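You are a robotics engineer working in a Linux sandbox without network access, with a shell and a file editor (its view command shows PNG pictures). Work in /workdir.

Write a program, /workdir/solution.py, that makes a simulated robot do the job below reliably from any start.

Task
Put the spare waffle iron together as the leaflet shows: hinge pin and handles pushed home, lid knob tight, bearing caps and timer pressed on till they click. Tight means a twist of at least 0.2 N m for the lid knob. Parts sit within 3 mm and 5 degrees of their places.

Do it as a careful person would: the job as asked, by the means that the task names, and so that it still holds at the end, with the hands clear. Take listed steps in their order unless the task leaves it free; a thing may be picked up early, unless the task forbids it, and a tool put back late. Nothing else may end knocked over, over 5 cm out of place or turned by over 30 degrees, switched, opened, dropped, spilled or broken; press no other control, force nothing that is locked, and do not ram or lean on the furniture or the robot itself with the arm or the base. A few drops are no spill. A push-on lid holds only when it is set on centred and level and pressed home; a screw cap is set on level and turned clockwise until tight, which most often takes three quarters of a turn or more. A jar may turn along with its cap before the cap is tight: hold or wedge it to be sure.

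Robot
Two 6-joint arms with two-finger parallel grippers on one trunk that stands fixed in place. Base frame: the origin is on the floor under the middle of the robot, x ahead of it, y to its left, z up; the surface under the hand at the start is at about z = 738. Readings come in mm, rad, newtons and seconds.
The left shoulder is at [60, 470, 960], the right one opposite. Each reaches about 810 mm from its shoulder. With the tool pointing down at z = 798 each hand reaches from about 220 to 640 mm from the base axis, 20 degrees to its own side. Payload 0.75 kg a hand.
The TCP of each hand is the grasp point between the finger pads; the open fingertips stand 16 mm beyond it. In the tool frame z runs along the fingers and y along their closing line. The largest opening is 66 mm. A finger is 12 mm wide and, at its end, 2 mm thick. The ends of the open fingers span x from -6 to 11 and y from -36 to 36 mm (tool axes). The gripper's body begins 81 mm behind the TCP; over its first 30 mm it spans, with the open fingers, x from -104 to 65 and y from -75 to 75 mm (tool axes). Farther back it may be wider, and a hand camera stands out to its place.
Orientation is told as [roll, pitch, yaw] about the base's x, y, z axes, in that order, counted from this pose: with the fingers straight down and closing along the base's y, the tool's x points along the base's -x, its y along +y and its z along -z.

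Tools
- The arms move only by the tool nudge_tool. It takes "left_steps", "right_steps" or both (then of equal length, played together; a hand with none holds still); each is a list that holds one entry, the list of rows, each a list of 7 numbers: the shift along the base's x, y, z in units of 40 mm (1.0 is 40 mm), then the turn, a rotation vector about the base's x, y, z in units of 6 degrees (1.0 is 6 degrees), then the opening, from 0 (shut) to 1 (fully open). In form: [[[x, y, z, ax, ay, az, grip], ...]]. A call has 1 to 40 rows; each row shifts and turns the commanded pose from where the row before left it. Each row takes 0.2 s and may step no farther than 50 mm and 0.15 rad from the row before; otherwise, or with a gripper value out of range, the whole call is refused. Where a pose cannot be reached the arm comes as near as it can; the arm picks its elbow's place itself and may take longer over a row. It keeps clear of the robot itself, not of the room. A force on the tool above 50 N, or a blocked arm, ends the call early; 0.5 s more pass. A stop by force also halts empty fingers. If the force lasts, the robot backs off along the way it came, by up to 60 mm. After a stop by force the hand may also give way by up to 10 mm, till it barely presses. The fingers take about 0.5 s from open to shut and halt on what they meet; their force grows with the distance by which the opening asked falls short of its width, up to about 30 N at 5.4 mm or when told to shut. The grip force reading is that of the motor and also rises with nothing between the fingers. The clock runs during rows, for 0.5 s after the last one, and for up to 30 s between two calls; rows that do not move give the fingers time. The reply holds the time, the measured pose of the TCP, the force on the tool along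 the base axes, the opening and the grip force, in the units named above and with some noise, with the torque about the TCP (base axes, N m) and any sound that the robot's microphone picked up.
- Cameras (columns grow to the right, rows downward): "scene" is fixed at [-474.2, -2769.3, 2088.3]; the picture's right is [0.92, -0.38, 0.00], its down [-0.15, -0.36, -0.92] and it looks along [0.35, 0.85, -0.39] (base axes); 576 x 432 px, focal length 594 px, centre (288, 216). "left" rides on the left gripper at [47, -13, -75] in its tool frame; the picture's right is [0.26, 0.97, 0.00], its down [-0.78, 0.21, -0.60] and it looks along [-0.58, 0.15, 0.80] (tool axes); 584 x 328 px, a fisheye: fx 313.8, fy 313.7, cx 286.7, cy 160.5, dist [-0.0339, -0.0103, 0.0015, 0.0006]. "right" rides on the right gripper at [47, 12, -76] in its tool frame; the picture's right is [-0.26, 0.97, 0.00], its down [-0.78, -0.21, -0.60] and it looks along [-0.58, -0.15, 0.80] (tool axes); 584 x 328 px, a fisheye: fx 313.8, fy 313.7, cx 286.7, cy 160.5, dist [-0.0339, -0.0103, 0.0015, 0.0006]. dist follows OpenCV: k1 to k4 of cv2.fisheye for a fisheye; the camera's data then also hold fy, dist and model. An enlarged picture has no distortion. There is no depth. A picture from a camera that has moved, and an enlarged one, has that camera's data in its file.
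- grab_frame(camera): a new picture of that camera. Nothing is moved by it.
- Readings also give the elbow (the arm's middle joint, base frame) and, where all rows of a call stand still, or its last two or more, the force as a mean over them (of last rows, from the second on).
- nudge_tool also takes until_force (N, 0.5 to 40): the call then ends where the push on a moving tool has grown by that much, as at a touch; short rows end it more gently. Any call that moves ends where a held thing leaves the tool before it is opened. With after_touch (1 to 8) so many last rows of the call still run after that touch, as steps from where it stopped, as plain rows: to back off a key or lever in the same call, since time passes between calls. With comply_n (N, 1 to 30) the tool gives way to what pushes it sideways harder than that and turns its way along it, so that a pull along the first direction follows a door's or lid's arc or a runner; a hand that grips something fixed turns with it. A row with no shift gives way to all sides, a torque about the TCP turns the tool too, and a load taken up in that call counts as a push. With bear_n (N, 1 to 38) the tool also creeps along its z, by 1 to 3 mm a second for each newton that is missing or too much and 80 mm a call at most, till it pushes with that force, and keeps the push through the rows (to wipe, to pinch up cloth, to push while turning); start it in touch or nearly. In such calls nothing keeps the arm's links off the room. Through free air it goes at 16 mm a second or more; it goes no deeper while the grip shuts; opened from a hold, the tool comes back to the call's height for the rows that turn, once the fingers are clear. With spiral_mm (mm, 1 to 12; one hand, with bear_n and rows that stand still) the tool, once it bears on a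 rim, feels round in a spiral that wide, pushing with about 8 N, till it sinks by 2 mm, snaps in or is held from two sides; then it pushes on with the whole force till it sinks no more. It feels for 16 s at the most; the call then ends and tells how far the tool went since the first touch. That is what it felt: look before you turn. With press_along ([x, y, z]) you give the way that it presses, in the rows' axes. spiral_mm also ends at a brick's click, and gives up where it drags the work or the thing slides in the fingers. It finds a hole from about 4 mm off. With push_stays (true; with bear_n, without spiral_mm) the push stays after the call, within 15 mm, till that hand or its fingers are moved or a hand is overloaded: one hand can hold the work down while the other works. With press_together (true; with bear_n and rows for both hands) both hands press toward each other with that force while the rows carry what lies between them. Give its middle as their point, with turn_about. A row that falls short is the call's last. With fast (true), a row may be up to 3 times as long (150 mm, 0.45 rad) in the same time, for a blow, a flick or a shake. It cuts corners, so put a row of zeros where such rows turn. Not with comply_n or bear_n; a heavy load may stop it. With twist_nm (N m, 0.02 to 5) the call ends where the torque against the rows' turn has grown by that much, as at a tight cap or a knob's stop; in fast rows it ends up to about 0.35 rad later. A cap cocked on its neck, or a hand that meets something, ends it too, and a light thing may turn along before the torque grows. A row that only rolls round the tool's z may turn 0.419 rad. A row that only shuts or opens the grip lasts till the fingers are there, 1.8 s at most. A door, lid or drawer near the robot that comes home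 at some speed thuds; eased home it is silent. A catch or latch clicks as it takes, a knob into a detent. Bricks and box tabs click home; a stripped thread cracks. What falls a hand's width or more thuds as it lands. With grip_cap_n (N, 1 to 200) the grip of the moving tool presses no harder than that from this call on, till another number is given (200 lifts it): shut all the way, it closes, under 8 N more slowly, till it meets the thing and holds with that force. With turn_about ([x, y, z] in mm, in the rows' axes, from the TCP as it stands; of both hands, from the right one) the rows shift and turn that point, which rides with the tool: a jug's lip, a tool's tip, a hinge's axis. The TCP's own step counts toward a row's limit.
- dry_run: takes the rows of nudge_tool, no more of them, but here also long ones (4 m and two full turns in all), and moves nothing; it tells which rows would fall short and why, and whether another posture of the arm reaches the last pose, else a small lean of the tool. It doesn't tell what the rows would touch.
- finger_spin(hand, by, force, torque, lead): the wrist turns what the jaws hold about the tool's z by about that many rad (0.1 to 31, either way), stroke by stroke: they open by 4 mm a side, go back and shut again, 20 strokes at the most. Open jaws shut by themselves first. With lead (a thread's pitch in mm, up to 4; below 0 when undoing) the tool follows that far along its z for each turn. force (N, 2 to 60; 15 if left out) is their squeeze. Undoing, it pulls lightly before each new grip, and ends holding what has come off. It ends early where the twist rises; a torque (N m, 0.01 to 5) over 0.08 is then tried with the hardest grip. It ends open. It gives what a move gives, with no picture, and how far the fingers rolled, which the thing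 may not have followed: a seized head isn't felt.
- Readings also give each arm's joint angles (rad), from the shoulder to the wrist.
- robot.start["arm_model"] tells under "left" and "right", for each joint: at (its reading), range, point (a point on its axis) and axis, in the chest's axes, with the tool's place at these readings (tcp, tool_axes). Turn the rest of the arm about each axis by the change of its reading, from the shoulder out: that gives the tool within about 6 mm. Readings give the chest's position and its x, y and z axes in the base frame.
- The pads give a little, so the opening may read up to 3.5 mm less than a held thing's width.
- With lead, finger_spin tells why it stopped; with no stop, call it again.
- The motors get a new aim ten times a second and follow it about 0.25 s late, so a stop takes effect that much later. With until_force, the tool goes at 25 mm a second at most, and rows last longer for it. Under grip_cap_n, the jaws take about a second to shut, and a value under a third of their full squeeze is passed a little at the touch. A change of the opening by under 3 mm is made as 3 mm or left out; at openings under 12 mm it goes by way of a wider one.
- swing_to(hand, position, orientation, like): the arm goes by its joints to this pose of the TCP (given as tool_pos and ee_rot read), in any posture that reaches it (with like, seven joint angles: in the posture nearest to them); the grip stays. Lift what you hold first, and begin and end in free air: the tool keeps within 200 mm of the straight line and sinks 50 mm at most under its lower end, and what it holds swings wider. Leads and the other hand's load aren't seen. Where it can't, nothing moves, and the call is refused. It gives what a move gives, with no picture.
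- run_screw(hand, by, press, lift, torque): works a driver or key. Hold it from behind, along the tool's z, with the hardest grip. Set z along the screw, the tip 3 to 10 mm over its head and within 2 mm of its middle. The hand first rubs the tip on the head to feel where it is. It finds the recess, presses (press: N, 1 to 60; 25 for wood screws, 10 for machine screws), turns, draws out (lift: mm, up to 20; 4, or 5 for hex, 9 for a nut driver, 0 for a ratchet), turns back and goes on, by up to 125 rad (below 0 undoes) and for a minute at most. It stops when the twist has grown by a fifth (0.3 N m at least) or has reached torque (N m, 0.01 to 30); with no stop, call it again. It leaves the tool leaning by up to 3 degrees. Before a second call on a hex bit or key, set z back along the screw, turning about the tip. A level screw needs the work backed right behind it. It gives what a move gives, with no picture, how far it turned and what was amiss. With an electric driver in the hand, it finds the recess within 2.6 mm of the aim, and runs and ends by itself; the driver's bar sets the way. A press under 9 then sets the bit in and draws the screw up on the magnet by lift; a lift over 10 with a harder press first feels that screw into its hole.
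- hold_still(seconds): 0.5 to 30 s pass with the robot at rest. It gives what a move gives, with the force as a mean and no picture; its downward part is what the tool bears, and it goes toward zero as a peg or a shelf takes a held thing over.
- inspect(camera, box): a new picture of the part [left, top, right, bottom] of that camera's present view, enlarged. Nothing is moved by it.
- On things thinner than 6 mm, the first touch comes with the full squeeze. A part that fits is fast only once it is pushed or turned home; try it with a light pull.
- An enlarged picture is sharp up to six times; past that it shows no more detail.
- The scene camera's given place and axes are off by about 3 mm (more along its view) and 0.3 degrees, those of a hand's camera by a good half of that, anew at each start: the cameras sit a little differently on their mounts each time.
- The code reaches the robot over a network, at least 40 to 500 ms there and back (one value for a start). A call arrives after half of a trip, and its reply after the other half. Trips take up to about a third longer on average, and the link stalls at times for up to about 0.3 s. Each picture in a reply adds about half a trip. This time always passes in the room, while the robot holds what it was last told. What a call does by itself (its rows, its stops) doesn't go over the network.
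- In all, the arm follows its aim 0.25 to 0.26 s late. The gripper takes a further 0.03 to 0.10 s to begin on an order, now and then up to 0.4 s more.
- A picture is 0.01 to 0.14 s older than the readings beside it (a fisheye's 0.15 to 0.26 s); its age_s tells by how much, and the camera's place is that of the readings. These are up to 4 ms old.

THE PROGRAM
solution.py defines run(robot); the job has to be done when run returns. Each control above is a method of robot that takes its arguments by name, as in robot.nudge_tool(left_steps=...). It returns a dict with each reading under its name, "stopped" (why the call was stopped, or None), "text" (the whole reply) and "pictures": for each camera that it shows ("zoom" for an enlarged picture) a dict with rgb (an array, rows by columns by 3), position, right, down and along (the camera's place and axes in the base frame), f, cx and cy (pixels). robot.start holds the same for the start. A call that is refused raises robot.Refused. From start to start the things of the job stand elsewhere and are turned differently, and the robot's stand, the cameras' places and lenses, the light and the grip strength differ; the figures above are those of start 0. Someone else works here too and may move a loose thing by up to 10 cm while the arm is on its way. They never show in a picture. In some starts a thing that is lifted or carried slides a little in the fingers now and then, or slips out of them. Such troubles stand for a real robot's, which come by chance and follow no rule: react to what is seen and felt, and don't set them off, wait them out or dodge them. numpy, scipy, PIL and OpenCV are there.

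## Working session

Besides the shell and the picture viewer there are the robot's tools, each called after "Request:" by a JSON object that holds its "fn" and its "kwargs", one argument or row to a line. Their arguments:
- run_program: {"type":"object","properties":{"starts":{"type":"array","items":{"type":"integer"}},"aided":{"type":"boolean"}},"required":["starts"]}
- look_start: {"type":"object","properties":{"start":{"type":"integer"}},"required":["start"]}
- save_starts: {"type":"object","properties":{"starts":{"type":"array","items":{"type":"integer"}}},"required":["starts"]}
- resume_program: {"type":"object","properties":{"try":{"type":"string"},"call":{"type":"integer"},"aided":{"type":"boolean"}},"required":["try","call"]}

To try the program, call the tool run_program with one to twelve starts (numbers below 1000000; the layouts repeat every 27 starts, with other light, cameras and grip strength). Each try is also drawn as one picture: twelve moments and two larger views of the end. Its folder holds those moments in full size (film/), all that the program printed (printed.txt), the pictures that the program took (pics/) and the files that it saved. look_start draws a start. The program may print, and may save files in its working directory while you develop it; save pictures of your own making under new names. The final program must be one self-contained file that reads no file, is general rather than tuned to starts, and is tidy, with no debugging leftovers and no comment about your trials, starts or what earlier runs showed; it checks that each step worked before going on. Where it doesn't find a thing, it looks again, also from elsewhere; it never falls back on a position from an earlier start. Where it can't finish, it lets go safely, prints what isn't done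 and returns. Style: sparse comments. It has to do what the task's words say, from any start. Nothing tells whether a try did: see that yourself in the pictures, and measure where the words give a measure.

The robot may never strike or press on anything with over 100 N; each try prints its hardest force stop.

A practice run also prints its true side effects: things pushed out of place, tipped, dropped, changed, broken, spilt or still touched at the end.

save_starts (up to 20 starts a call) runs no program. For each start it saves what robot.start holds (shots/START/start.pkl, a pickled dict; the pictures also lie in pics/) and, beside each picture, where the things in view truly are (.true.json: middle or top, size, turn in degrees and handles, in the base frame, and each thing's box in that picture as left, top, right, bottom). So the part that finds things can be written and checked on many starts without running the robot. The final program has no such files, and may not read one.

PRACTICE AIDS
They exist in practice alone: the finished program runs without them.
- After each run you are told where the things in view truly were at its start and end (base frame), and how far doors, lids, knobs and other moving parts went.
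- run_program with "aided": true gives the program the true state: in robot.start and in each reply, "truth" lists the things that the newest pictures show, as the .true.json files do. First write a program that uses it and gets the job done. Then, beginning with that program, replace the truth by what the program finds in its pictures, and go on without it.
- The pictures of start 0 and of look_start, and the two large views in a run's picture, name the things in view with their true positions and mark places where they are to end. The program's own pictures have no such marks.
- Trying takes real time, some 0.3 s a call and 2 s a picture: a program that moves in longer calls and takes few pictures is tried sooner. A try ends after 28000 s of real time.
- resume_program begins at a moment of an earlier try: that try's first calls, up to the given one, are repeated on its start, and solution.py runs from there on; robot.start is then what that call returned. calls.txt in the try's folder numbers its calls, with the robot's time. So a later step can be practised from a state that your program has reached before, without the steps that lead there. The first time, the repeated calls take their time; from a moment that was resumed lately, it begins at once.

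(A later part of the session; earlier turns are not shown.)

```bash
cd /workdir; cat src/j_hands.py; cat tmp/st.py
```

```text
# ---------------------------------------------------------------- taking hold and putting down

PAD, TIP = vec(3, 0, 9), vec(3.4, 0, 16)
SLIP = spread(5, 0.3, 5, 1, 8, 1)


class Grip:
    """A pose of the tool in a part's axes; slant: the part turns so far as the fingers shut."""

    def __init__(self, point, closing, approach, width, cost, play=8.0, slant=0.0, sway=1.0):
        R = np.array([np.cross(closing, approach), closing, approach]).T
        self.shut = pose(point - R @ PAD, R)
        self.T = pose(point - rz(slant) @ R @ PAD, rz(slant) @ R)
        self.width, self.cost, self.slant, self.sway = width, cost, slant, sway
        self.opening, self.gap = min(66.0, width + 2 * play), 0.0 if play else 3.0


def grips_at(point, closing, width, cost=0.0, lean=50, **how):
    closing = unit(closing)
    return [Grip(vec(*point), k * closing, rot(closing * a) @ (-EX if closing[2] else -EZ), width, cost, **how)
            for a in np.arange(-lean, min(lean + 1, 180), 10) * DEG for k in BOTH]


def pokes_at(point, way):
    """Poses in which the shut fingers meet an upright face with the corner of their tips."""
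    found = []
    for lean in (20, 30, 40, 50):
        for k in BOTH:
            closing, approach = k * np.cross(way, EZ), np.sin(lean * DEG) * way - np.cos(lean * DEG) * EZ
            R = np.array([np.cross(closing, approach), closing, approach]).T
            corner = TIP + 5 * np.sign(R[:, 0] @ way) * EX
            found.append(Grip(point + R @ (PAD - corner), closing, approach, 0, abs(lean - 40) / 40, play=0))
    return found


def presses_on(point, closing, opening, lean=20):
    """Poses in which the tips of the parted fingers stand on a level face."""
    return [Grip(vec(*point) + g.T[:3, :3] @ (PAD - TIP), g.T[:3, 1], g.T[:3, 2], opening, 2 * (1 + g.T[2, 2]), play=0)
            for g in grips_at(point, closing, opening, lean=lean)]


def every_grip(kind):
    if kind is PAN:
        return [g for k in BOTH for g in grips_at((0, k * 88.5, 20), EY, 3, sway=3)] + [
            g for k in BOTH for y in (0, 25, -25) for g in grips_at((k * 99, y, 11.5), EX, 2, 0.3 + abs(y) / 80, sway=3)]
    if kind is HOUSING:
        return [g for u in around(15) if u[0] > 0.6 and abs(u[1]) > 0.3
                for g in grips_at(92.2 * u + 15 * EZ, u, 5.5, 0.5 * abs(u[1]), 20, sway=4)]
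    if kind is EARED:
        return [g for k in BOTH for g in grips_at((0, 106 * k, 15), EX, 28, lean=30, sway=2)] + [
            g for u in around(10) if abs(u[0]) > 0.3
            for g in grips_at(84 * u + 26 * EZ, u, 6, 1.6 - abs(u[1]), 40, play=6, sway=2)]
    if kind is BOSSED:
        return [g for u in around(15)[:12] for g in grips_at((0, 0, 26), u, 22, play=10)]
    if kind is LID:
        return grips_at((57.75, 0, 43), EX, 34.6, lean=30)
    if kind is BLOCK:
        return grips_at((0, 0, 27), EY, 38, lean=180) + grips_at((0, 0, 23), EX, 24, 0.25, 180)
    if kind is CAP:
        return grips_at((0, 0, 22), EY, 49, lean=180, play=7) + grips_at((0, 0, 33), EX, 31, 0.8, 180)
    if kind is PIN:
        return grips_at((0, -32, 11), EX, 20, lean=180)
    if kind is KNOB:
        return [g for u in around(30)[:6] for g in grips_at((0, 0, 14), u, 30, lean=180)]
    if kind is TIMER:
        return grips_at((0, 0, 13), EY, 36, lean=180) + grips_at((0, 0, 13), EX, 48, 0.3, 180, play=7)
    return grips_at((10, 0, 11), EY, 24, lean=180)


def spin_grips():
    """Grips on the knob that put its axis on that of the wrist."""
    return [Grip(12.5 * EZ + 2.6 * np.cross(u, -EZ), u, -EZ, 30, 0) for u in around(30)]


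def table_grips(kind):
    """Grips to shift a part by: a block clings less to pads on its sides, and a far long part can be met askew."""
    if kind is BLOCK:
        return grips_at((0, 0, 27), EY, 38, 1.2, 180) + grips_at((0, 0, 23), EX, 24, lean=180)
    point, closing, width = ((0, 0, 11), EY, 24) if kind is HANDLE else ((0, -30, 11), EX, 20)
    return every_grip(kind) + [
        g for slant in (-35, -20, 20, 35) if kind in (HANDLE, PIN)
        for g in grips_at(point, closing, width, 0.5 + abs(slant) / 40, play=21, slant=slant * DEG, sway=4)]


def turning_grips(kind):
    """Grips that also get at a part on its side or on its head."""
    more = {HANDLE: grips_at((10, 0, 10), EZ, 20, lean=180),
            TIMER: grips_at((0, 0, 8), EY, 36, 0.2, 180) + grips_at((0, 0, 8), EX, 48, 0.4, 180, play=7),
            KNOB: [g for u in around(30)[:6] for g in grips_at((0, 0, 9.5), u, 30, 0.2, 180)]}
    return every_grip(kind) + more.get(kind, [])


class Hands(Finder):
    def stance(self, arm, T, weight=0.0):
        """How awkward a pose of the tool is; infinite if it is out of reach."""
        q = arm.joints(T) if T[2, 2] < -0.1 else None
        if q is None:
            return np.inf
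        return (0.7 * np.arccos(max(-1.0, min(1.0, -T[2, 2]))) + 0.2 * abs(q[3]) + 0.08 * abs(q[5])
                + 1.5 * max(0, 0.95 - q[2]) + 2 * max(0, 0.55 - q[4]) + 6 * max(0, 0.3 - q[4])
                + 0.6 * max(0, arm.effort(q, weight) - STRAIN))

    def worst_stance(self, arm, poses, weight=0.0):
        """The worst stance on a way; infinite also if the wrist would have to turn past its stop."""
        worst = max(self.stance(arm, T, weight) for T in poses)
        if worst < np.inf and np.any(np.abs(np.diff([arm.joints(T)[5] for T in poses])) > 2.5):
            return np.inf
        return worst

    def choose(self, arms, part, grips, places, way=45 * EZ):
        """The handiest (cost, arm, grip, place) to bring a part to one of the (cost, pose) places, or None."""
        rooms, best = {}, (np.inf,)

        def free(arm, grip, at, *without):
            if (arm, without) not in rooms:
                rooms[arm, without] = Room(self, arm, False, without)
            return (arm.joints(at @ pose(-55 * EZ)) is not None
                    and rooms[arm, without].clearance(arm.joints(at), grip.opening) > 1.0)

        picks = [(g.cost + self.stance(arm, part.pose() @ g.T, part.kind.weight), arm, g) for arm in arms for g in grips]
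        for first, arm, grip in sorted(picks, key=lambda p: p[0]):
            if first >= best[0] or not free(arm, grip, part.pose() @ grip.T):
                continue
            ends = []
            for extra, place in places:
                if first + extra < best[0]:
                    T = place @ grip.shut
                    cost = first + extra + max(self.stance(arm, B, part.kind.weight) for B in (T, shifted(T, way)))
                    if cost < np.inf and arm.effort(arm.joints(T), part.kind.weight) < STRENGTH:
                        ends.append((cost, place))
            for cost, place in sorted(ends, key=lambda e: e[0])[:6]:
                if cost < best[0] and free(arm, grip, place @ grip.shut, part):
                    best = cost, arm, grip, place
        return best if len(best) > 1 else None

    def handiest(self, arms, part, grips, poses=()):
        """The best (arm, grip) for a part that is to pass through the given poses."""
        rooms = {arm: Room(self, arm, partner=False) for arm in arms}
        rated = [(g.cost + self.worst_stance(arm, [T @ g.T for T in (part.pose(), *poses)]), arm, g)
                 for arm in arms for g in grips]
        for cost, arm, grip in sorted(rated, key=lambda r: r[0]):
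            T = part.pose() @ grip.T
            if cost < np.inf and arm.joints(T @ pose(-55 * EZ)) is not None:
                if rooms[arm].clearance(arm.joints(T @ pose(-grip.gap * EZ)), grip.opening) > 0.5:
                    return arm, grip
        raise Trouble(f"no hand gets at the {part.kind.name}")

    def make_way(self, arm, T):
        """Brings the tool to T, with the other arm out of the way if need be."""
        try:
            if Room(self, arm).from_partner(arm.joints(T)) < 18:
                raise Trouble("the other hand is there")
            self.travel(arm, T)
        except Trouble:
            if arm.held and not arm.has_hold():
                raise
            self.rest(self.other(arm))
            self.travel(arm, T)

    def sight(self, arm, part):
        """Measures a part that lies before the hand, and what is around it; returns how far it has moved."""
        view, was = self.picture(arm), part.pose()
        if part.fitted:
            self.unsettle()
            self.measure_work(view)
        else:
            loosen = lambda much: part.loosen(lying(part.local, 2.5 * much, 2.5 * much))
            loosen(1)
            if not self.search(view, [part], loosen):
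                raise self.lose(part)
            self.measure_all(view, part)
        return gap(was, part.pose())[0]

    def reach_for(self, arm, part, grip):
        at = lambda back: part.pose() @ grip.T @ pose(-back * EZ)
        self.make_way(arm, at(55))
        if self.sight(arm, part) > 18:
            raise Trouble(f"the {part.kind.name} has moved")
        arm.grip = grip.opening / 66
        self.glide(arm, at(30), 6)
        self.settle(arm, lambda: at(26), 1.5, 3)
        self.glide(arm, at(5), 6)
        arm.touching = part
        self.advance(arm, lambda: at(0), at(0)[:3, 2], 4.0, near=1.0)

    def grasp(self, arm, part, grip):
        self.set_grip(arm, 0)
        arm.hold, arm.slipped = grip, False
        if not arm.has_hold() or arm.width > grip.width + 4:
            self.draw_back(arm, grip.opening)
            raise Trouble(f"the fingers missed the {part.kind.name}")
        off = inv(part.pose() @ grip.T @ pose(PAD)) @ arm.pose() @ pose(PAD)
        off = pose(off[:3, 3] * (1, 0, 1), ry(rotvec(off[:3, :3])[1]))
        part.put(arm, pose(PAD) @ inv(grip.shut @ pose(PAD) @ off), np.zeros((6, 6)))
        arm.held = part
        self.doubt_hold(arm, grip.sway)

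    def doubt_hold(self, arm, much):
        part = arm.held
        part.loosen(seen_from(inv(part.local) @ pose(PAD), spread(0.8, 0.25, 0.8, 0.8, 1.5, 0.6) * much ** 2))

    def laid_like(self, part, local):
        """Where a part lies on the table, given that it rests on the same face as at local."""
        lies = self.over_table(part)
        return pose((*lies[:2, 3], local[2, 3]), rz(yaw_of(lies @ inv(local))) @ local[:3, :3])

    def overhang(self, P):
        """How far points lie beyond where the table is known to be."""
        P = apply(inv(self.axes), P)[:, :2]
        return np.maximum(self.low - P, P - self.high).max()

    def slide_nearer(self, arm, ease):
        """Slides the held part over the table to where the shoulder lifts it with ease."""
        T, things, weight = arm.pose(), Room(self, arm).things, arm.held.kind.weight
        load = apply(T, self.load_of(arm))
        P, over = np.vstack([load, apply(T, hand_points(arm.width))]), max(20, self.overhang(load))
        apart = min(12, nearest(things, P, 20).min() - 1)
        found = [(max(arm.effort(arm.q, weight), ease), 0 * EZ)]
        for angle in np.arange(-60, 61, 15) * DEG:
            for far in range(10, 200, 10):
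                shift = far * rz(angle) @ arm.inward(T)
                q = arm.joints(shifted(T, shift), min(0.15, far / 300))
                if q is None or nearest(things, P + shift, 20).min() < apart or self.overhang(load + shift) > over:
                    break
                found.append((max(arm.effort(q, weight), ease) + far / 500, shift))
        shift = min(found, key=lambda f: f[0])[1]
        if any(shift):
            self.glide(arm, shifted(T, shift), 5)
        if arm.effort(arm.q, weight) > STRENGTH + 0.04 * self.tries ** 2:
            local, name = self.laid_like(arm.held, arm.held.rested), arm.held.kind.name
            self.let_go(arm, self.table, local, lying(local, 3, 3))
            raise Trouble(f"the {name} is too far out to be lifted")

    def lift(self, arm, height=30):
        part, ease = arm.held, EASE - 0.4 * min(self.tries, 3)
        if part.pose()[2, 3] < self.table.pose()[2, 3] + 8 and arm.effort(arm.q, part.kind.weight) > ease:
            self.slide_nearer(arm, ease)
        if gap(self.table.pose() @ part.rested, part.pose())[0] < 130:
            part.rested = self.laid_like(part, part.rested)
        arm.borne, arm.borne_at, arm.touching = part.kind.weight, apply(part.local, part.kind.centre), None
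        self.glide(arm, self.raised(arm, arm.pose(), height), 6)

    def measure_held(self, view, arm):
        """Measures the held part; a fit that is clearly better some way off means that it has slid in the fingers."""
        part, dice = arm.held, self.belief.dice
        if not arm.has_hold():
            raise Trouble(f"the {part.kind.name} slipped out")
        near, slid = self.expect(view, part).best(dice), seen_from(inv(part.local) @ pose(PAD), SLIP)
        far = Fit(view, part.shape, near.C0, near.S + slid, near.others).best(dice, 6)
        self.report2(view, part, near, far)
        if far.shown > max(40, 0.7 * near.shown) and far.worth() > max(0.55, near.worth() + 0.1):
            part.loosen(slid)
            self.belief.take(view.arm.eye, part, far)
            self.record(view, part, far, True)
            return True
        return self.search(view, [part], lambda much: self.doubt_hold(arm, much))

    def take(self, arm, part, grip):
        self.reach_for(arm, part, grip)
        if part.parent is self.table:
            part.rested = part.local
        self.grasp(arm, part, grip)
        self.lift(arm)
        self.doubt_hold(arm, grip.sway)
        self.measure_held(self.picture(arm), arm)

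    def advance(self, arm, goal, way, most, firm=0.0, near=0.5, step=4.0):
        """Moves along way till goal() is near and holds against firm newtons, or pushing with most is in vain.

        Returns how far off the goal still is.
        """
        off = lambda: goal()[:3, 3] - arm.pose()[:3, 3]
        force, was, trim, clicks, soft = 0.0, 0.0, np.zeros(3), self.clicks, arm.softness(way)
        for _ in range(45):
            before = off() @ way
            if before < near and (was >= firm or before < -4):
                break
            lead = np.clip(before + 0.3, 0.5, 2.0 if force > 1.5 else step)
            path = self.line(arm, arm.pose(), shifted(goal(), (lead - before) * way + trim), 2.0)
            if path is None:
                break
            path += [path[-1]] * int(abs(force - was) / 3)
            push = np.outer(np.linspace(was, force, len(path) + 1)[1:], way)
            if not self.send({arm: arm.rows(path, push) + arm.still(1)}):
                was = 0.0
                break
            was, gain = force, before - off() @ way
            self.advanced(arm, goal, way, force)
            aside = off() - (off() @ way) * way
            trim = 0.85 * trim + 0.6 * unit(aside) * max(0, np.linalg.norm(aside) - 0.4)
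            trim *= min(1, 2.5 / (np.linalg.norm(trim) + 1e-9))
            stalled = gain < 0.35 * lead
            if self.clicks > clicks or stalled and force >= most:
                break
            if stalled or off() @ way < near:
                force = min(most, force + min(2.0, 2.5 / soft) + 0.35 * force)
            else:
                force = max(0, force - max(0, gain - lead) / soft)
        arm.pushing, arm.eased = was * way, arm.joints(shifted(goal(), -(off() @ way) * way), 0.0)
        return off() @ way

    def report2(self, view, part, near, far):
        pass

    def advanced(self, arm, goal, way, force):
        pass

    def relax(self, *arms):
        """Stops pushing, and stays where the tool is."""
        count = 1 + int(max(np.linalg.norm(arm.pushing) for arm in arms) / 4)
        fading, plans = np.linspace(1, 0, count + 1)[1:], {}
        for arm in arms:
            arm.side[1:3] = 0
            arm.last = arm.q if arm.eased is None else (arm.q + arm.eased) / 2
            plans[arm] = arm.rows([arm.last] * count, np.outer(fading, arm.pushing)) + arm.still(1)
            arm.pushing = np.zeros(3)
        self.send(plans)

    def let_go(self, arm, base, local, cov):
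        part = arm.held
        arm.borne = 0.0
        self.relax(arm)
        part.put(base, local, cov)
        arm.held = None
        self.draw_back(arm, arm.hold.opening)

    def draw_back(self, arm, opening):
        self.set_grip(arm, opening)
        self.glide(arm, arm.pose() @ pose(-30 * EZ), 5)
        arm.touching, arm.grip = None, 1.0
        self.glide(arm, arm.pose() @ pose(-25 * EZ), 8)

    def set_down(self, arm, local):
        """Puts the held part on the table and measures where it lies."""
        part = arm.held
        at = lambda up: shifted(self.table.pose() @ local, up * EZ) @ inv(part.local)
        self.make_way(arm, at(30))
        self.doubt_hold(arm, 1.5)
        self.measure_held(self.picture(arm), arm)
        self.glide(arm, at(8), 6)
        arm.touching = self.table
        above = self.advance(arm, lambda: at(0), -EZ, 6.0, 2.0)
        if above > 14 + 2 * self.tries:
            raise Trouble(f"something is in the way of the {part.kind.name}")
        if above < -4 and self.advance(arm, lambda: at(-16), -EZ, 2.0) < 1:
            self.low, self.high = self.low + 25, self.high - 25
            raise Trouble(f"there is no table under the {part.kind.name}")
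        local, held = self.laid_like(part, local), part.local
        self.let_go(arm, self.table, local, lying(local, 2.0, 2.0))
        try:
            self.sight(arm, part)
        except Trouble:
            self.shed(arm, part, held)
            raise

    def shed(self, arm, part, held):
        """Strips off a part that has come along on a finger, by setting it down again and moving on past it."""
        view, opened = self.picture(arm), (arm.width - arm.hold.width) / 2 * EY
        fit = max((Fit(view, part.shape, inv(arm.eye.local) @ shifted(held, k * opened), spread(2, 2, 2, 3, 3, 3))
                   .best(self.belief.dice) for k in BOTH), key=Fit.worth)
        if fit.worth() > 0.55:
            T = shifted(arm.pose(), (part.pose() - arm.eye.pose() @ fit.C)[:3, 3])
            self.glide(arm, shifted(T, 6 * EZ), 6)
            arm.touching = self.table
            self.advance(arm, lambda: shifted(T, -14 * EZ), -EZ, 6.0)
            self.relax(arm)
            self.draw_back(arm, 66)
exec(open('/workdir/tmp/k0.py').read())
import io, base64, zlib
def state(run, name):
    f = sorted(glob.glob(f'/workdir/runs/{run}/state_{name}_*.pkl'), key=lambda f: int(f[:-4].split('_')[-1]))[-1]
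    r = Fake(); r.start = {}
    return load_state(Full, r, base64.b64encode(zlib.compress(open(f,'rb').read(),1)), 0)
```

```bash
cd /workdir; cat src/f_arm.py; sed -n 1,140p src/k_table.py
```

```text
# ---------------------------------------------------------------- the arms

DRAG, DRAG_BY_LOAD = vec(0.1, 0.27, 0.1, 0.14, 0.15, 0.14) * DEG, vec(0, 0.06, 0.06, 0, 0, 0) * DEG
GIVE = vec(0.88, 0.23, 0.23, 0.85, 0.9, 3.0) * DEG
SAG = vec(0, 0.65, 0.6, 0, 0, 0)
EASE, STRAIN, STRENGTH = 10.0, 10.3, 10.6
Q_MID = vec(0.5, 0.3, 1.5, 0, 1.2, 0)
DRIFT = spread(0.45, 0.45, 0.45, 0.08, 0.08, 0.08)
FINGER = np.array([(-1.6, 0, 16), (8.5, 0, 16), (8.5, 1.3, 16), (-1.6, 1.3, 16), (18, 5, -34), (18, 25, -34),
                   (-29, 7, -60), (-29, 25, -60), (18, 7, -60), (18, 25, -60)])
KNUCKLE = np.array([(21 + 11 * np.cos(a), y, 11 * np.sin(a) - 46) for a in np.arange(12) * np.pi / 6 for y in (5, 26)]
                   + [(x, y, -66) for x in (-28, 24) for y in (6, 30)])


def corners(x, y, z):
    return np.array([(a, b, c) for a in x for b in y for c in z], float)


def crust(points, step):
    """Points all over the convex hull of some corners."""
    found = []
    for a, b, c in points[ConvexHull(points).simplices]:
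        n = int(1.5 * np.linalg.norm([b - a, c - a, c - b], axis=1).max() / step) + 1
        i, j = np.nonzero(np.add.outer(np.arange(n + 1), np.arange(n + 1)) <= n)
        found.append(a + np.outer(i / n, b - a) + np.outer(j / n, c - a))
    return thinned(np.vstack(found), step)


JAW = [FINGER, KNUCKLE, corners((-26, 22), (5, 40), (-95, -64))]
PALM = [corners((-28, 24), pm(75), (-102, -77)), corners(pm(28), pm(32), (-220, -100)),
        corners((-112, -58), pm(22), (-137, -92)), corners((-60, -28), pm(20), (-137, -105)),
        corners((25, 66), pm(26), (-102, -64))]
JAW_POINTS = np.vstack([crust(FINGER, 3.0)[crust(FINGER, 3.0)[:, 2] > -15]] + [crust(P, 9.0) for P in JAW])
PALM_POINTS = np.vstack([crust(P, 18.0) for P in PALM])
JAW_SOLIDS, PALM_SOLIDS = [hull(P) for P in JAW], [hull(P) for P in PALM]


def hand_points(width):
    jaw = JAW_POINTS + EY * width / 2
    return np.vstack([jaw, jaw * (1, -1, 1), PALM_POINTS])


def hand_shape(width):
    s = Shape(1)
    for body in PALM_SOLIDS:
        s.solid(body)
    for body in JAW_SOLIDS:
        for k in BOTH:
            s.solid(Convex(body.n * (1, k, 1), body.d + body.n[:, 1] * width / 2))
    return s


def finger_edges(width):
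    s = Shape(1.5)
    for k in BOTH:
        back, front, outer, heel, brow = [(x, k * (y + width / 2), z) for x, y, z in (
            (-1.62, -0.13, 16), (8.45, -0.13, 16), (8.45, 1.14, 16), (-23.5, 5.94, -45), (15.65, 18.96, -22))]
        s.line(front, back, (0, -k, 0), EZ, weight=3)
        s.line(back, heel, (0, -k, 0), (-1, 0, 0.15))
        s.line(outer, brow, (0, k, 0.4), (1, 0, 0.25))
    return s.done()


def from_platform(P):
    """Distances from the slab that carries the arms."""
    return np.linalg.norm(np.maximum(P[:, ::2] - (178, 838), 0), axis=1)


def from_body(hand, T):
    P = apply(T, PALM_POINTS)
    return min(from_platform(P).min(), np.linalg.norm((P - shoulder(hand))[:, :2], axis=1).min() - 35)


def read_pose(reply, hand):
    roll, pitch, yaw = reply[hand + "_ee_rot"]
    return pose(reply[hand + "_tool_pos"], rz(yaw) @ ry(pitch) @ rx(roll) @ DOWN)


class Arm:
    """One arm: where its tool truly is, and the rows that bring it somewhere in spite of play and sag."""

    def __init__(self, hand, start, belief):
        self.hand, self.belief = hand, belief
        self.errors = np.zeros(36)
        deviation = np.r_[vec(1.5, 0.6, 0.6, 3.5, 2.5, 4) * DEG, np.full(6, 0.25 * DEG),
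                          vec(0, 0.03, 0.08, 0.3, 0.3, 0) * DEG, 5, 5, 5, np.full(3, 0.35 * DEG),
                          0.8, 0.8, 0.8, np.full(3, 0.1 * DEG), np.sqrt(np.diag(DRIFT))]
        belief.add(self, np.diag(deviation ** 2))
        self.held = self.hold = self.touching = self.eased = self.watched = self.q = None
        self.borne, self.borne_at, self.slipped = 0.0, np.zeros(3), False
        self.grip, self.bias, self.side, self.pushing = 1.0, np.zeros(6), np.zeros(6), np.zeros(3)
        self.note(start)
        self.lose_track()
        self.given_mount = inv(read_pose(start, hand)) @ Camera(start["pictures"][hand]).T
        self.lens = Camera(start["pictures"][hand])
        self.eye = Body(belief, self, self.given_mount, spread(1.8, 1.8, 1.8, 0.17, 0.17, 0.17))
        self.fingers = Body(belief, self, np.eye(4), np.zeros((6, 6)))

    def note(self, reply):
        q = np.delete(np.array(reply[self.hand + "_joint angles"], float), 2)
        finer = joints_for(self.hand, read_pose(reply, self.hand))
        if finer is not None and np.abs(finer - q).max() < 0.004:
            q = finer
        if self.q is not None:
            far, turned = gap(forward(self.hand, q), forward(self.hand, self.q))
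            kept = np.exp(-far / 200 - turned / 1.5)
            self.errors[30:] *= kept
            self.belief.fade(slice(self.at.stop - 6, self.at.stop), kept, (1 - kept ** 2) * DRIFT)
        self.q = self.last = q
        self.width = reply[self.hand + "_gripper_width"]
        self.force = np.array(reply.get(self.hand + "_mean force", reply[self.hand + "_contact_force"]))

    def has_hold(self):
        return not self.slipped and self.width > max(self.hold.width - 6, 0.4 * self.hold.width)

    def load(self, q):
        return weight_torques(self.hand, q) + torques(self.hand, q, -EZ * self.borne, self.borne_at)

    def effort(self, q, weight):
        """How hard it is for the shoulder to raise a weight; it holds and lowers more than it raises."""
        return weight_torques(self.hand, q)[1] + 0.6 * torques(self.hand, q, -EZ * weight)[1]

    def _offsets(self, q):
        e = self.errors
        return e[:6] + e[6:12] * (q - Q_MID) + e[12:18] * self.load(q)

    def _ends(self):
        S = pose(shoulder(self.hand))
        return S @ screw(self.errors[18:24]) @ inv(S), screw(self.errors[24:30] + self.errors[30:])

    def pose(self, q=None):
        q = self.q if q is None else q
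        base, tool = self._ends()
        return base @ forward(self.hand, q + self._offsets(q)) @ tool

    def joints(self, T, margin=0.05):
        """The readings at which the tool truly is at T, or None."""
        base, tool = self._ends()
        q = joints_for(self.hand, inv(base) @ T @ inv(tool))
        if q is None or margin and T[0, 3] < 420 and from_body(self.hand, T) < 12:
            return None
        q = q - self._offsets(q - self.errors[:6])
        inside = np.all(q > Q_LOW + margin) and np.all(q < Q_HIGH - margin)
        return q if inside and q[2] > 0.3 + margin and q[4] > 0.15 + margin else None

    def inward(self, T):
        return unit((shoulder(self.hand) - T[:3, 3]) * (1, 1, 0))

    def slopes(self):
        axes, points, T = arm_axes(self.hand, self.q + self._offsets(self.q))
        J = np.vstack([(np.cross(axes, T[:3, 3] - points) @ T[:3, :3]).T, (axes @ T[:3, :3]).T])
        G = np.zeros((6, len(self.belief.P)))
        G[:, self.at] = np.hstack([J, J * (self.q - Q_MID), J * self.load(self.q),
                                   adjoint(inv(T) @ pose(shoulder(self.hand))), np.eye(6), np.eye(6)])
        return G

    def shift(self, dx):
        self.errors = self.errors + dx

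    def sag(self, q):
        return GIVE * (self.load(q) - (1 - SAG) * weight_torques(self.hand, q))

    def drag(self, q):
        """How far friction lets each joint trail its aim."""
        return DRAG + DRAG_BY_LOAD * np.abs(self.load(q))

    def softness(self, way):
        """How far the tool gives along a direction, in mm for each newton."""
        return 1000 * GIVE @ torques(self.hand, self.q, way) ** 2

    def rows(self, path, push=None):
        """Rows for a list of joint readings; push is a force that the tool is to exert at the end."""
        rows, self.eased = [], None
        for k, q in enumerate(path):
            drag = self.drag(q)
            self.side = np.clip(self.side + (q - self.last) / (0.04 * DEG + 0.1 * drag), -1, 1)
            self.aim = q - self.sag(q) - self.bias + self.side * drag
            if push is not None:
                self.aim = self.aim + GIVE * torques(self.hand, q, push[k])
            rows += self.rows_to(forward(self.hand, self.aim))
            self.last = q
        return rows

    def rows_to(self, T):
        shift = T[:3, 3] - self.command[:3, 3]
        turn = rotvec(T[:3, :3] @ self.command[:3, :3].T)
        n = int(max(np.linalg.norm(shift) / 48, np.linalg.norm(turn) / 0.145)) + 1
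        self.command = T
        return [[*map(float, shift / 40 / n), *map(float, turn / (6 * DEG) / n), self.grip]] * n

    def still(self, count):
        return [[0.0] * 6 + [self.grip]] * count

    def learn(self):
        """After a move through free air: correct the sag by where the joints came to rest."""
        if self.side[1] < 0 and self.effort(self.q, self.borne) > STRENGTH:
            return
        off, drag = self.q - self.aim - self.sag(self.q) - self.bias, self.drag(self.q)
        sliding = np.abs(self.side) > 0.9
        beyond = off - np.clip(off, -drag, drag)
        self.bias += np.where(sliding, 0.5 * (off + self.side * drag + beyond), beyond)
        self.side = np.clip(-(self.q - self.aim - self.sag(self.q) - self.bias) / drag, -1, 1)
        if np.abs(self.bias).max() > 2 * DEG:
            self.bias[:] = 0
            self.lose_track()

    def lose_track(self):
        """After a stop the robot's own aim is not known; it is to be set to where the arm is."""
        self.side[:] = 0
        self.aim = self.q - self.sag(self.q) - self.bias
        self.command = self.astray = forward(self.hand, self.aim)

    def limbs(self, q=None):
        elbow, wrist, _ = arm_points(self.hand, self.q if q is None else q)
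        return np.vstack([np.linspace(shoulder(self.hand), elbow, 6)[2:], np.linspace(elbow, wrist, 9)[1:]])

    def mask(self, view):
        covered = np.zeros(view.free.shape, np.uint8)
        back = inv(self.eye.local)
        for k in BOTH:
            for piece in (FINGER, KNUCKLE):
                P = apply(back, (piece + EY * self.width / 2) * (1, k, 1))
                P = P[P[:, 2] > 1]
                rim = P[ConvexHull(P[:, :2] / P[:, 2:]).vertices]
                rim = np.concatenate([np.linspace(rim[i - 1], rim[i], 8) for i in range(len(rim))])
                cv2.fillPoly(covered, [np.clip(view.cam.pixels(rim), -9000, 9000).round().astype(np.int32)], 1)
        grow = 2 * int(1.5 + view.cam.f[0] / 300) + 1
        view.free = (cv2.dilate(covered, np.ones((grow, grow))) == 0) & (view.rgb.max(2) > 0)


# ---------------------------------------------------------------- making room, and drawing the frame within reach

WORK_X, WORK_Y = 372, -130
CELL = 5.0


def drawing_grips(kind):
    """The fingertips stand on a part's back to drag it; the pan they pinch beside a corner."""
    if kind is PAN:
        walls = [((k * 99, j * 76, 13), EX) for k in BOTH for j in BOTH] + [
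            ((k * 86, j * 89, 13), EY) for k in BOTH for j in BOTH]
        return [g for point, closing in walls for lean in (40, 45) for g in grips_at(point, closing, 2, lean=lean)]
    if kind in (HANDLE, PIN):
        return presses_on((0, 0, 23), EX, 34, 50) if kind is HANDLE else presses_on((0, -28, 23), EY, 16, 50)
    radius, top = {HOUSING: (50, 7), EARED: (50, 19), BOSSED: (72, 18), LID: (68, 38)}.get(kind, (0, 0))
    return [g for u in around(20) if radius for g in presses_on(radius * u + top * EZ, np.cross(u, EZ), 30, 45)]


class Workplace(Hands):
    def plan_table(self):
        """The table reaches at least as far as the parts on it; the frame is to come to its near edge."""
        self.frame, self.housing, self.lid = (self.of_kind(kind)[0] for kind in (FRAME, HOUSING, LID))
        self.axes = flat(*self.frame.local[:2, 3], 0, yaw_of(self.frame.local))
        P = apply(inv(self.axes), np.vstack([apply(p.local, p.kind.coarse) for p in self.parts]))[:, :2]
        self.low, self.high, self.staged = P.min(0), P.max(0), np.eye(4)
        y = min(0, max(self.low[1] + 106, apply(inv(self.axes), (WORK_X, WORK_Y + 150, 0))[1]))
        for work_y in WORK_Y - np.arange(0, 81, 20):
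            x = (work_y - apply(self.axes, (0, y, 0))[1]) / self.axes[1, 0]
            self.lay_lanes(0, 0, x, y)
            if self.housing_places():
                break
        self.under_handles = apply(self.axes @ flat(x, y, 0), crust(corners((170, 262), pm(38), (0, 10)), 8.0))

    def lay_lanes(self, x0, y0, x, y):
        self.stops = [vec(x0, y), vec(x, y)]
        self.lanes = [(vec(x0 - 170, y - 105), vec(x0 + 170, max(y, y0) + 105)),
                      (vec(min(x, x0) - 170, y - 105), vec(max(x, x0) + 170, y + 105))]

    def footprint(self, kind, local):
        return thinned(apply(inv(self.axes) @ local, kind.coarse)[:, :2], 8.0)

    def from_lanes(self, P):
        return np.min([np.linalg.norm(P - np.clip(P, low, high), axis=-1) for low, high in self.lanes]
                      + [np.full(P.shape[:-1], 999.0)], axis=0)

    def covers(self, part, points):
        P = apply(part.pose(), part.kind.coarse)
        return cKDTree(points[:, :2]).query(P[:, :2])[0].min() < 20

    def in_lane(self, part):
        return (self.from_lanes(self.footprint(part.kind, part.local)).min() < 14
                or part.kind in SMALL and part.kind is not BLOCK and self.covers(part, self.under_handles))

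    def way_in(self, part):
        """The ground over which a far part is drawn before it can be lifted."""
        hand = min(SIDE, key=lambda hand: outreach(hand, part.pose()))
        far = np.clip(outreach(hand, part.pose()) - 630 + 16 * part.kind.weight, 0, 190)
        shift = far * unit((shoulder(hand) - part.centre()) * (1, 1, 0))
        return np.vstack([apply(part.pose(), part.kind.coarse) + k * shift for k in (0.5, 1)])

    def spots(self, part, rests, apart, ignore=(), also=()):
        """Free poses on the table for a part, each with the room that it has to spare."""
        origin = self.low - 320
        grid = np.moveaxis(np.indices(((self.high + 320 - origin) / CELL).astype(int)), 0, -1) * CELL + origin
        cells = lambda P: tuple(np.clip(np.round((P - origin) / CELL).astype(int), 0, np.array(grid.shape[:2]) - 1).T)
        empty = np.ones(grid.shape[:2], np.uint8)
        taken = [apply(p.pose(), p.kind.skin) for p in self.parts if p is not part and p not in ignore]
        if part.kind in SMALL and part.kind is not BLOCK:
            taken.append(self.under_handles)
        taken += [self.way_in(p) for p in self.of_kind(PAN) if part.kind in SMALL and p.parent is self.table]
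        for P in taken + [self.leaflet, *also]:
            empty[cells(apply(inv(self.axes), P)[:, :2])] = 0
        room = cv2.distanceTransform(empty, cv2.DIST_L2, 5) * CELL - apart
        if part.pose()[2, 2] > 0.7:
            room = np.minimum(room, self.from_lanes(grid) - 22)
        on_table = np.minimum(grid - self.low, self.high - grid).min(-1) - 12
        middles = grid[::2, ::2][on_table[::2, ::2] > 0]
        found = []
        for rest in rests:
            P = apply(rest, part.kind.coarse)
            spare = np.full(len(middles), 99.0)
            for field, points in ((room, P), (on_table, P[P[:, 2] < 12])):
                for p in thinned(points[:, :2], 8.0 if part.kind in SMALL else 16.0):
                    spare = np.minimum(spare, field[cells(middles + p)])
            found += [(s, self.axes @ shifted(rest, (*m, 0))) for s, m in zip(spare, middles) if s > 0]
        return found

    def free_run(self, arm, part, grip):
        """The shift that brings a part nearest to a shoulder without its meeting anything."""
        things, P = Room(self, arm, False, [part]).things, apply(part.pose(), part.kind.coarse)
        apart, over = min(18, nearest(things, P, 20).min() - 4), max(20, self.overhang(P))
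        inward, found = arm.inward(pose(part.centre())), [0 * EZ]
        for angle in np.arange(-45, 46, 15) * DEG:
            for far in np.arange(5, min(outreach(arm.hand, part.pose()) - 520, 170), 5):
                shift = far * rz(angle) @ inward
                if (arm.joints(shifted(part.pose() @ grip.T, shift)) is None
                        or nearest(things, P + shift, 20).min() < apart or self.overhang(P + shift) > over):
                    break
                found.append(shift)
        return max(found, key=lambda shift: shift @ inward)

    def draw_nearer(self, part):
        """Drags a part that lies too far off to be taken towards the shoulder."""
        if part.kind in LARGE:
            self.clear_spot(self.way_in(part))
        arm, grip = self.handiest(self.arms, part, drawing_grips(part.kind))
        shift, press = self.free_run(arm, part, grip), 0 if part.kind is PAN else 4 + part.kind.weight
        self.reach_for(arm, part, grip)
        if press:
            self.advance(arm, lambda: part.pose() @ grip.T, -EZ, press + 1, press - 1)
        else:
            self.set_grip(arm, 0)
        start = arm.pose()
        self.play(arm, [shifted(start, k * shift) for k in np.linspace(0, 1, 2 + int(np.linalg.norm(shift) / 5))],
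                  0.6 * part.kind.weight * unit(shift) - press * EZ)
        local = shifted(part.local, (arm.pose() - start)[:3, 3] * (1, 1, 0))
        part.put(self.table, local, lying(local, 6, 6))
        self.relax(arm)
        self.draw_back(arm, grip.opening)
        self.sight(arm, part)

    def shift_to(self, part, arms, places):
        """Brings a part to the best of some (cost, pose on the table)."""
        places = sorted(places, key=lambda p: p[0])
        groups = [[k for k, (_, T) in enumerate(places) if outreach(arm.hand, T) < reach]
                  for arm in arms for reach in (630, 740)]
        places = [(places[k][0], self.table.pose() @ places[k][1])
                  for k in sorted({k for group in groups for k in group[:12] + group[12:400:12]})]
        grips = table_grips(part.kind)
        plan = self.choose(arms, part, grips, places)
        for _ in range(3):
            if plan is None and places and drawing_grips(part.kind):
                self.draw_nearer(part)
                plan = self.choose(arms, part, grips, places)
        if plan is None:
            raise Trouble(f"no way to move the {part.kind.name}")
        _, arm, grip, place = plan
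        self.take(arm, part, grip)
```

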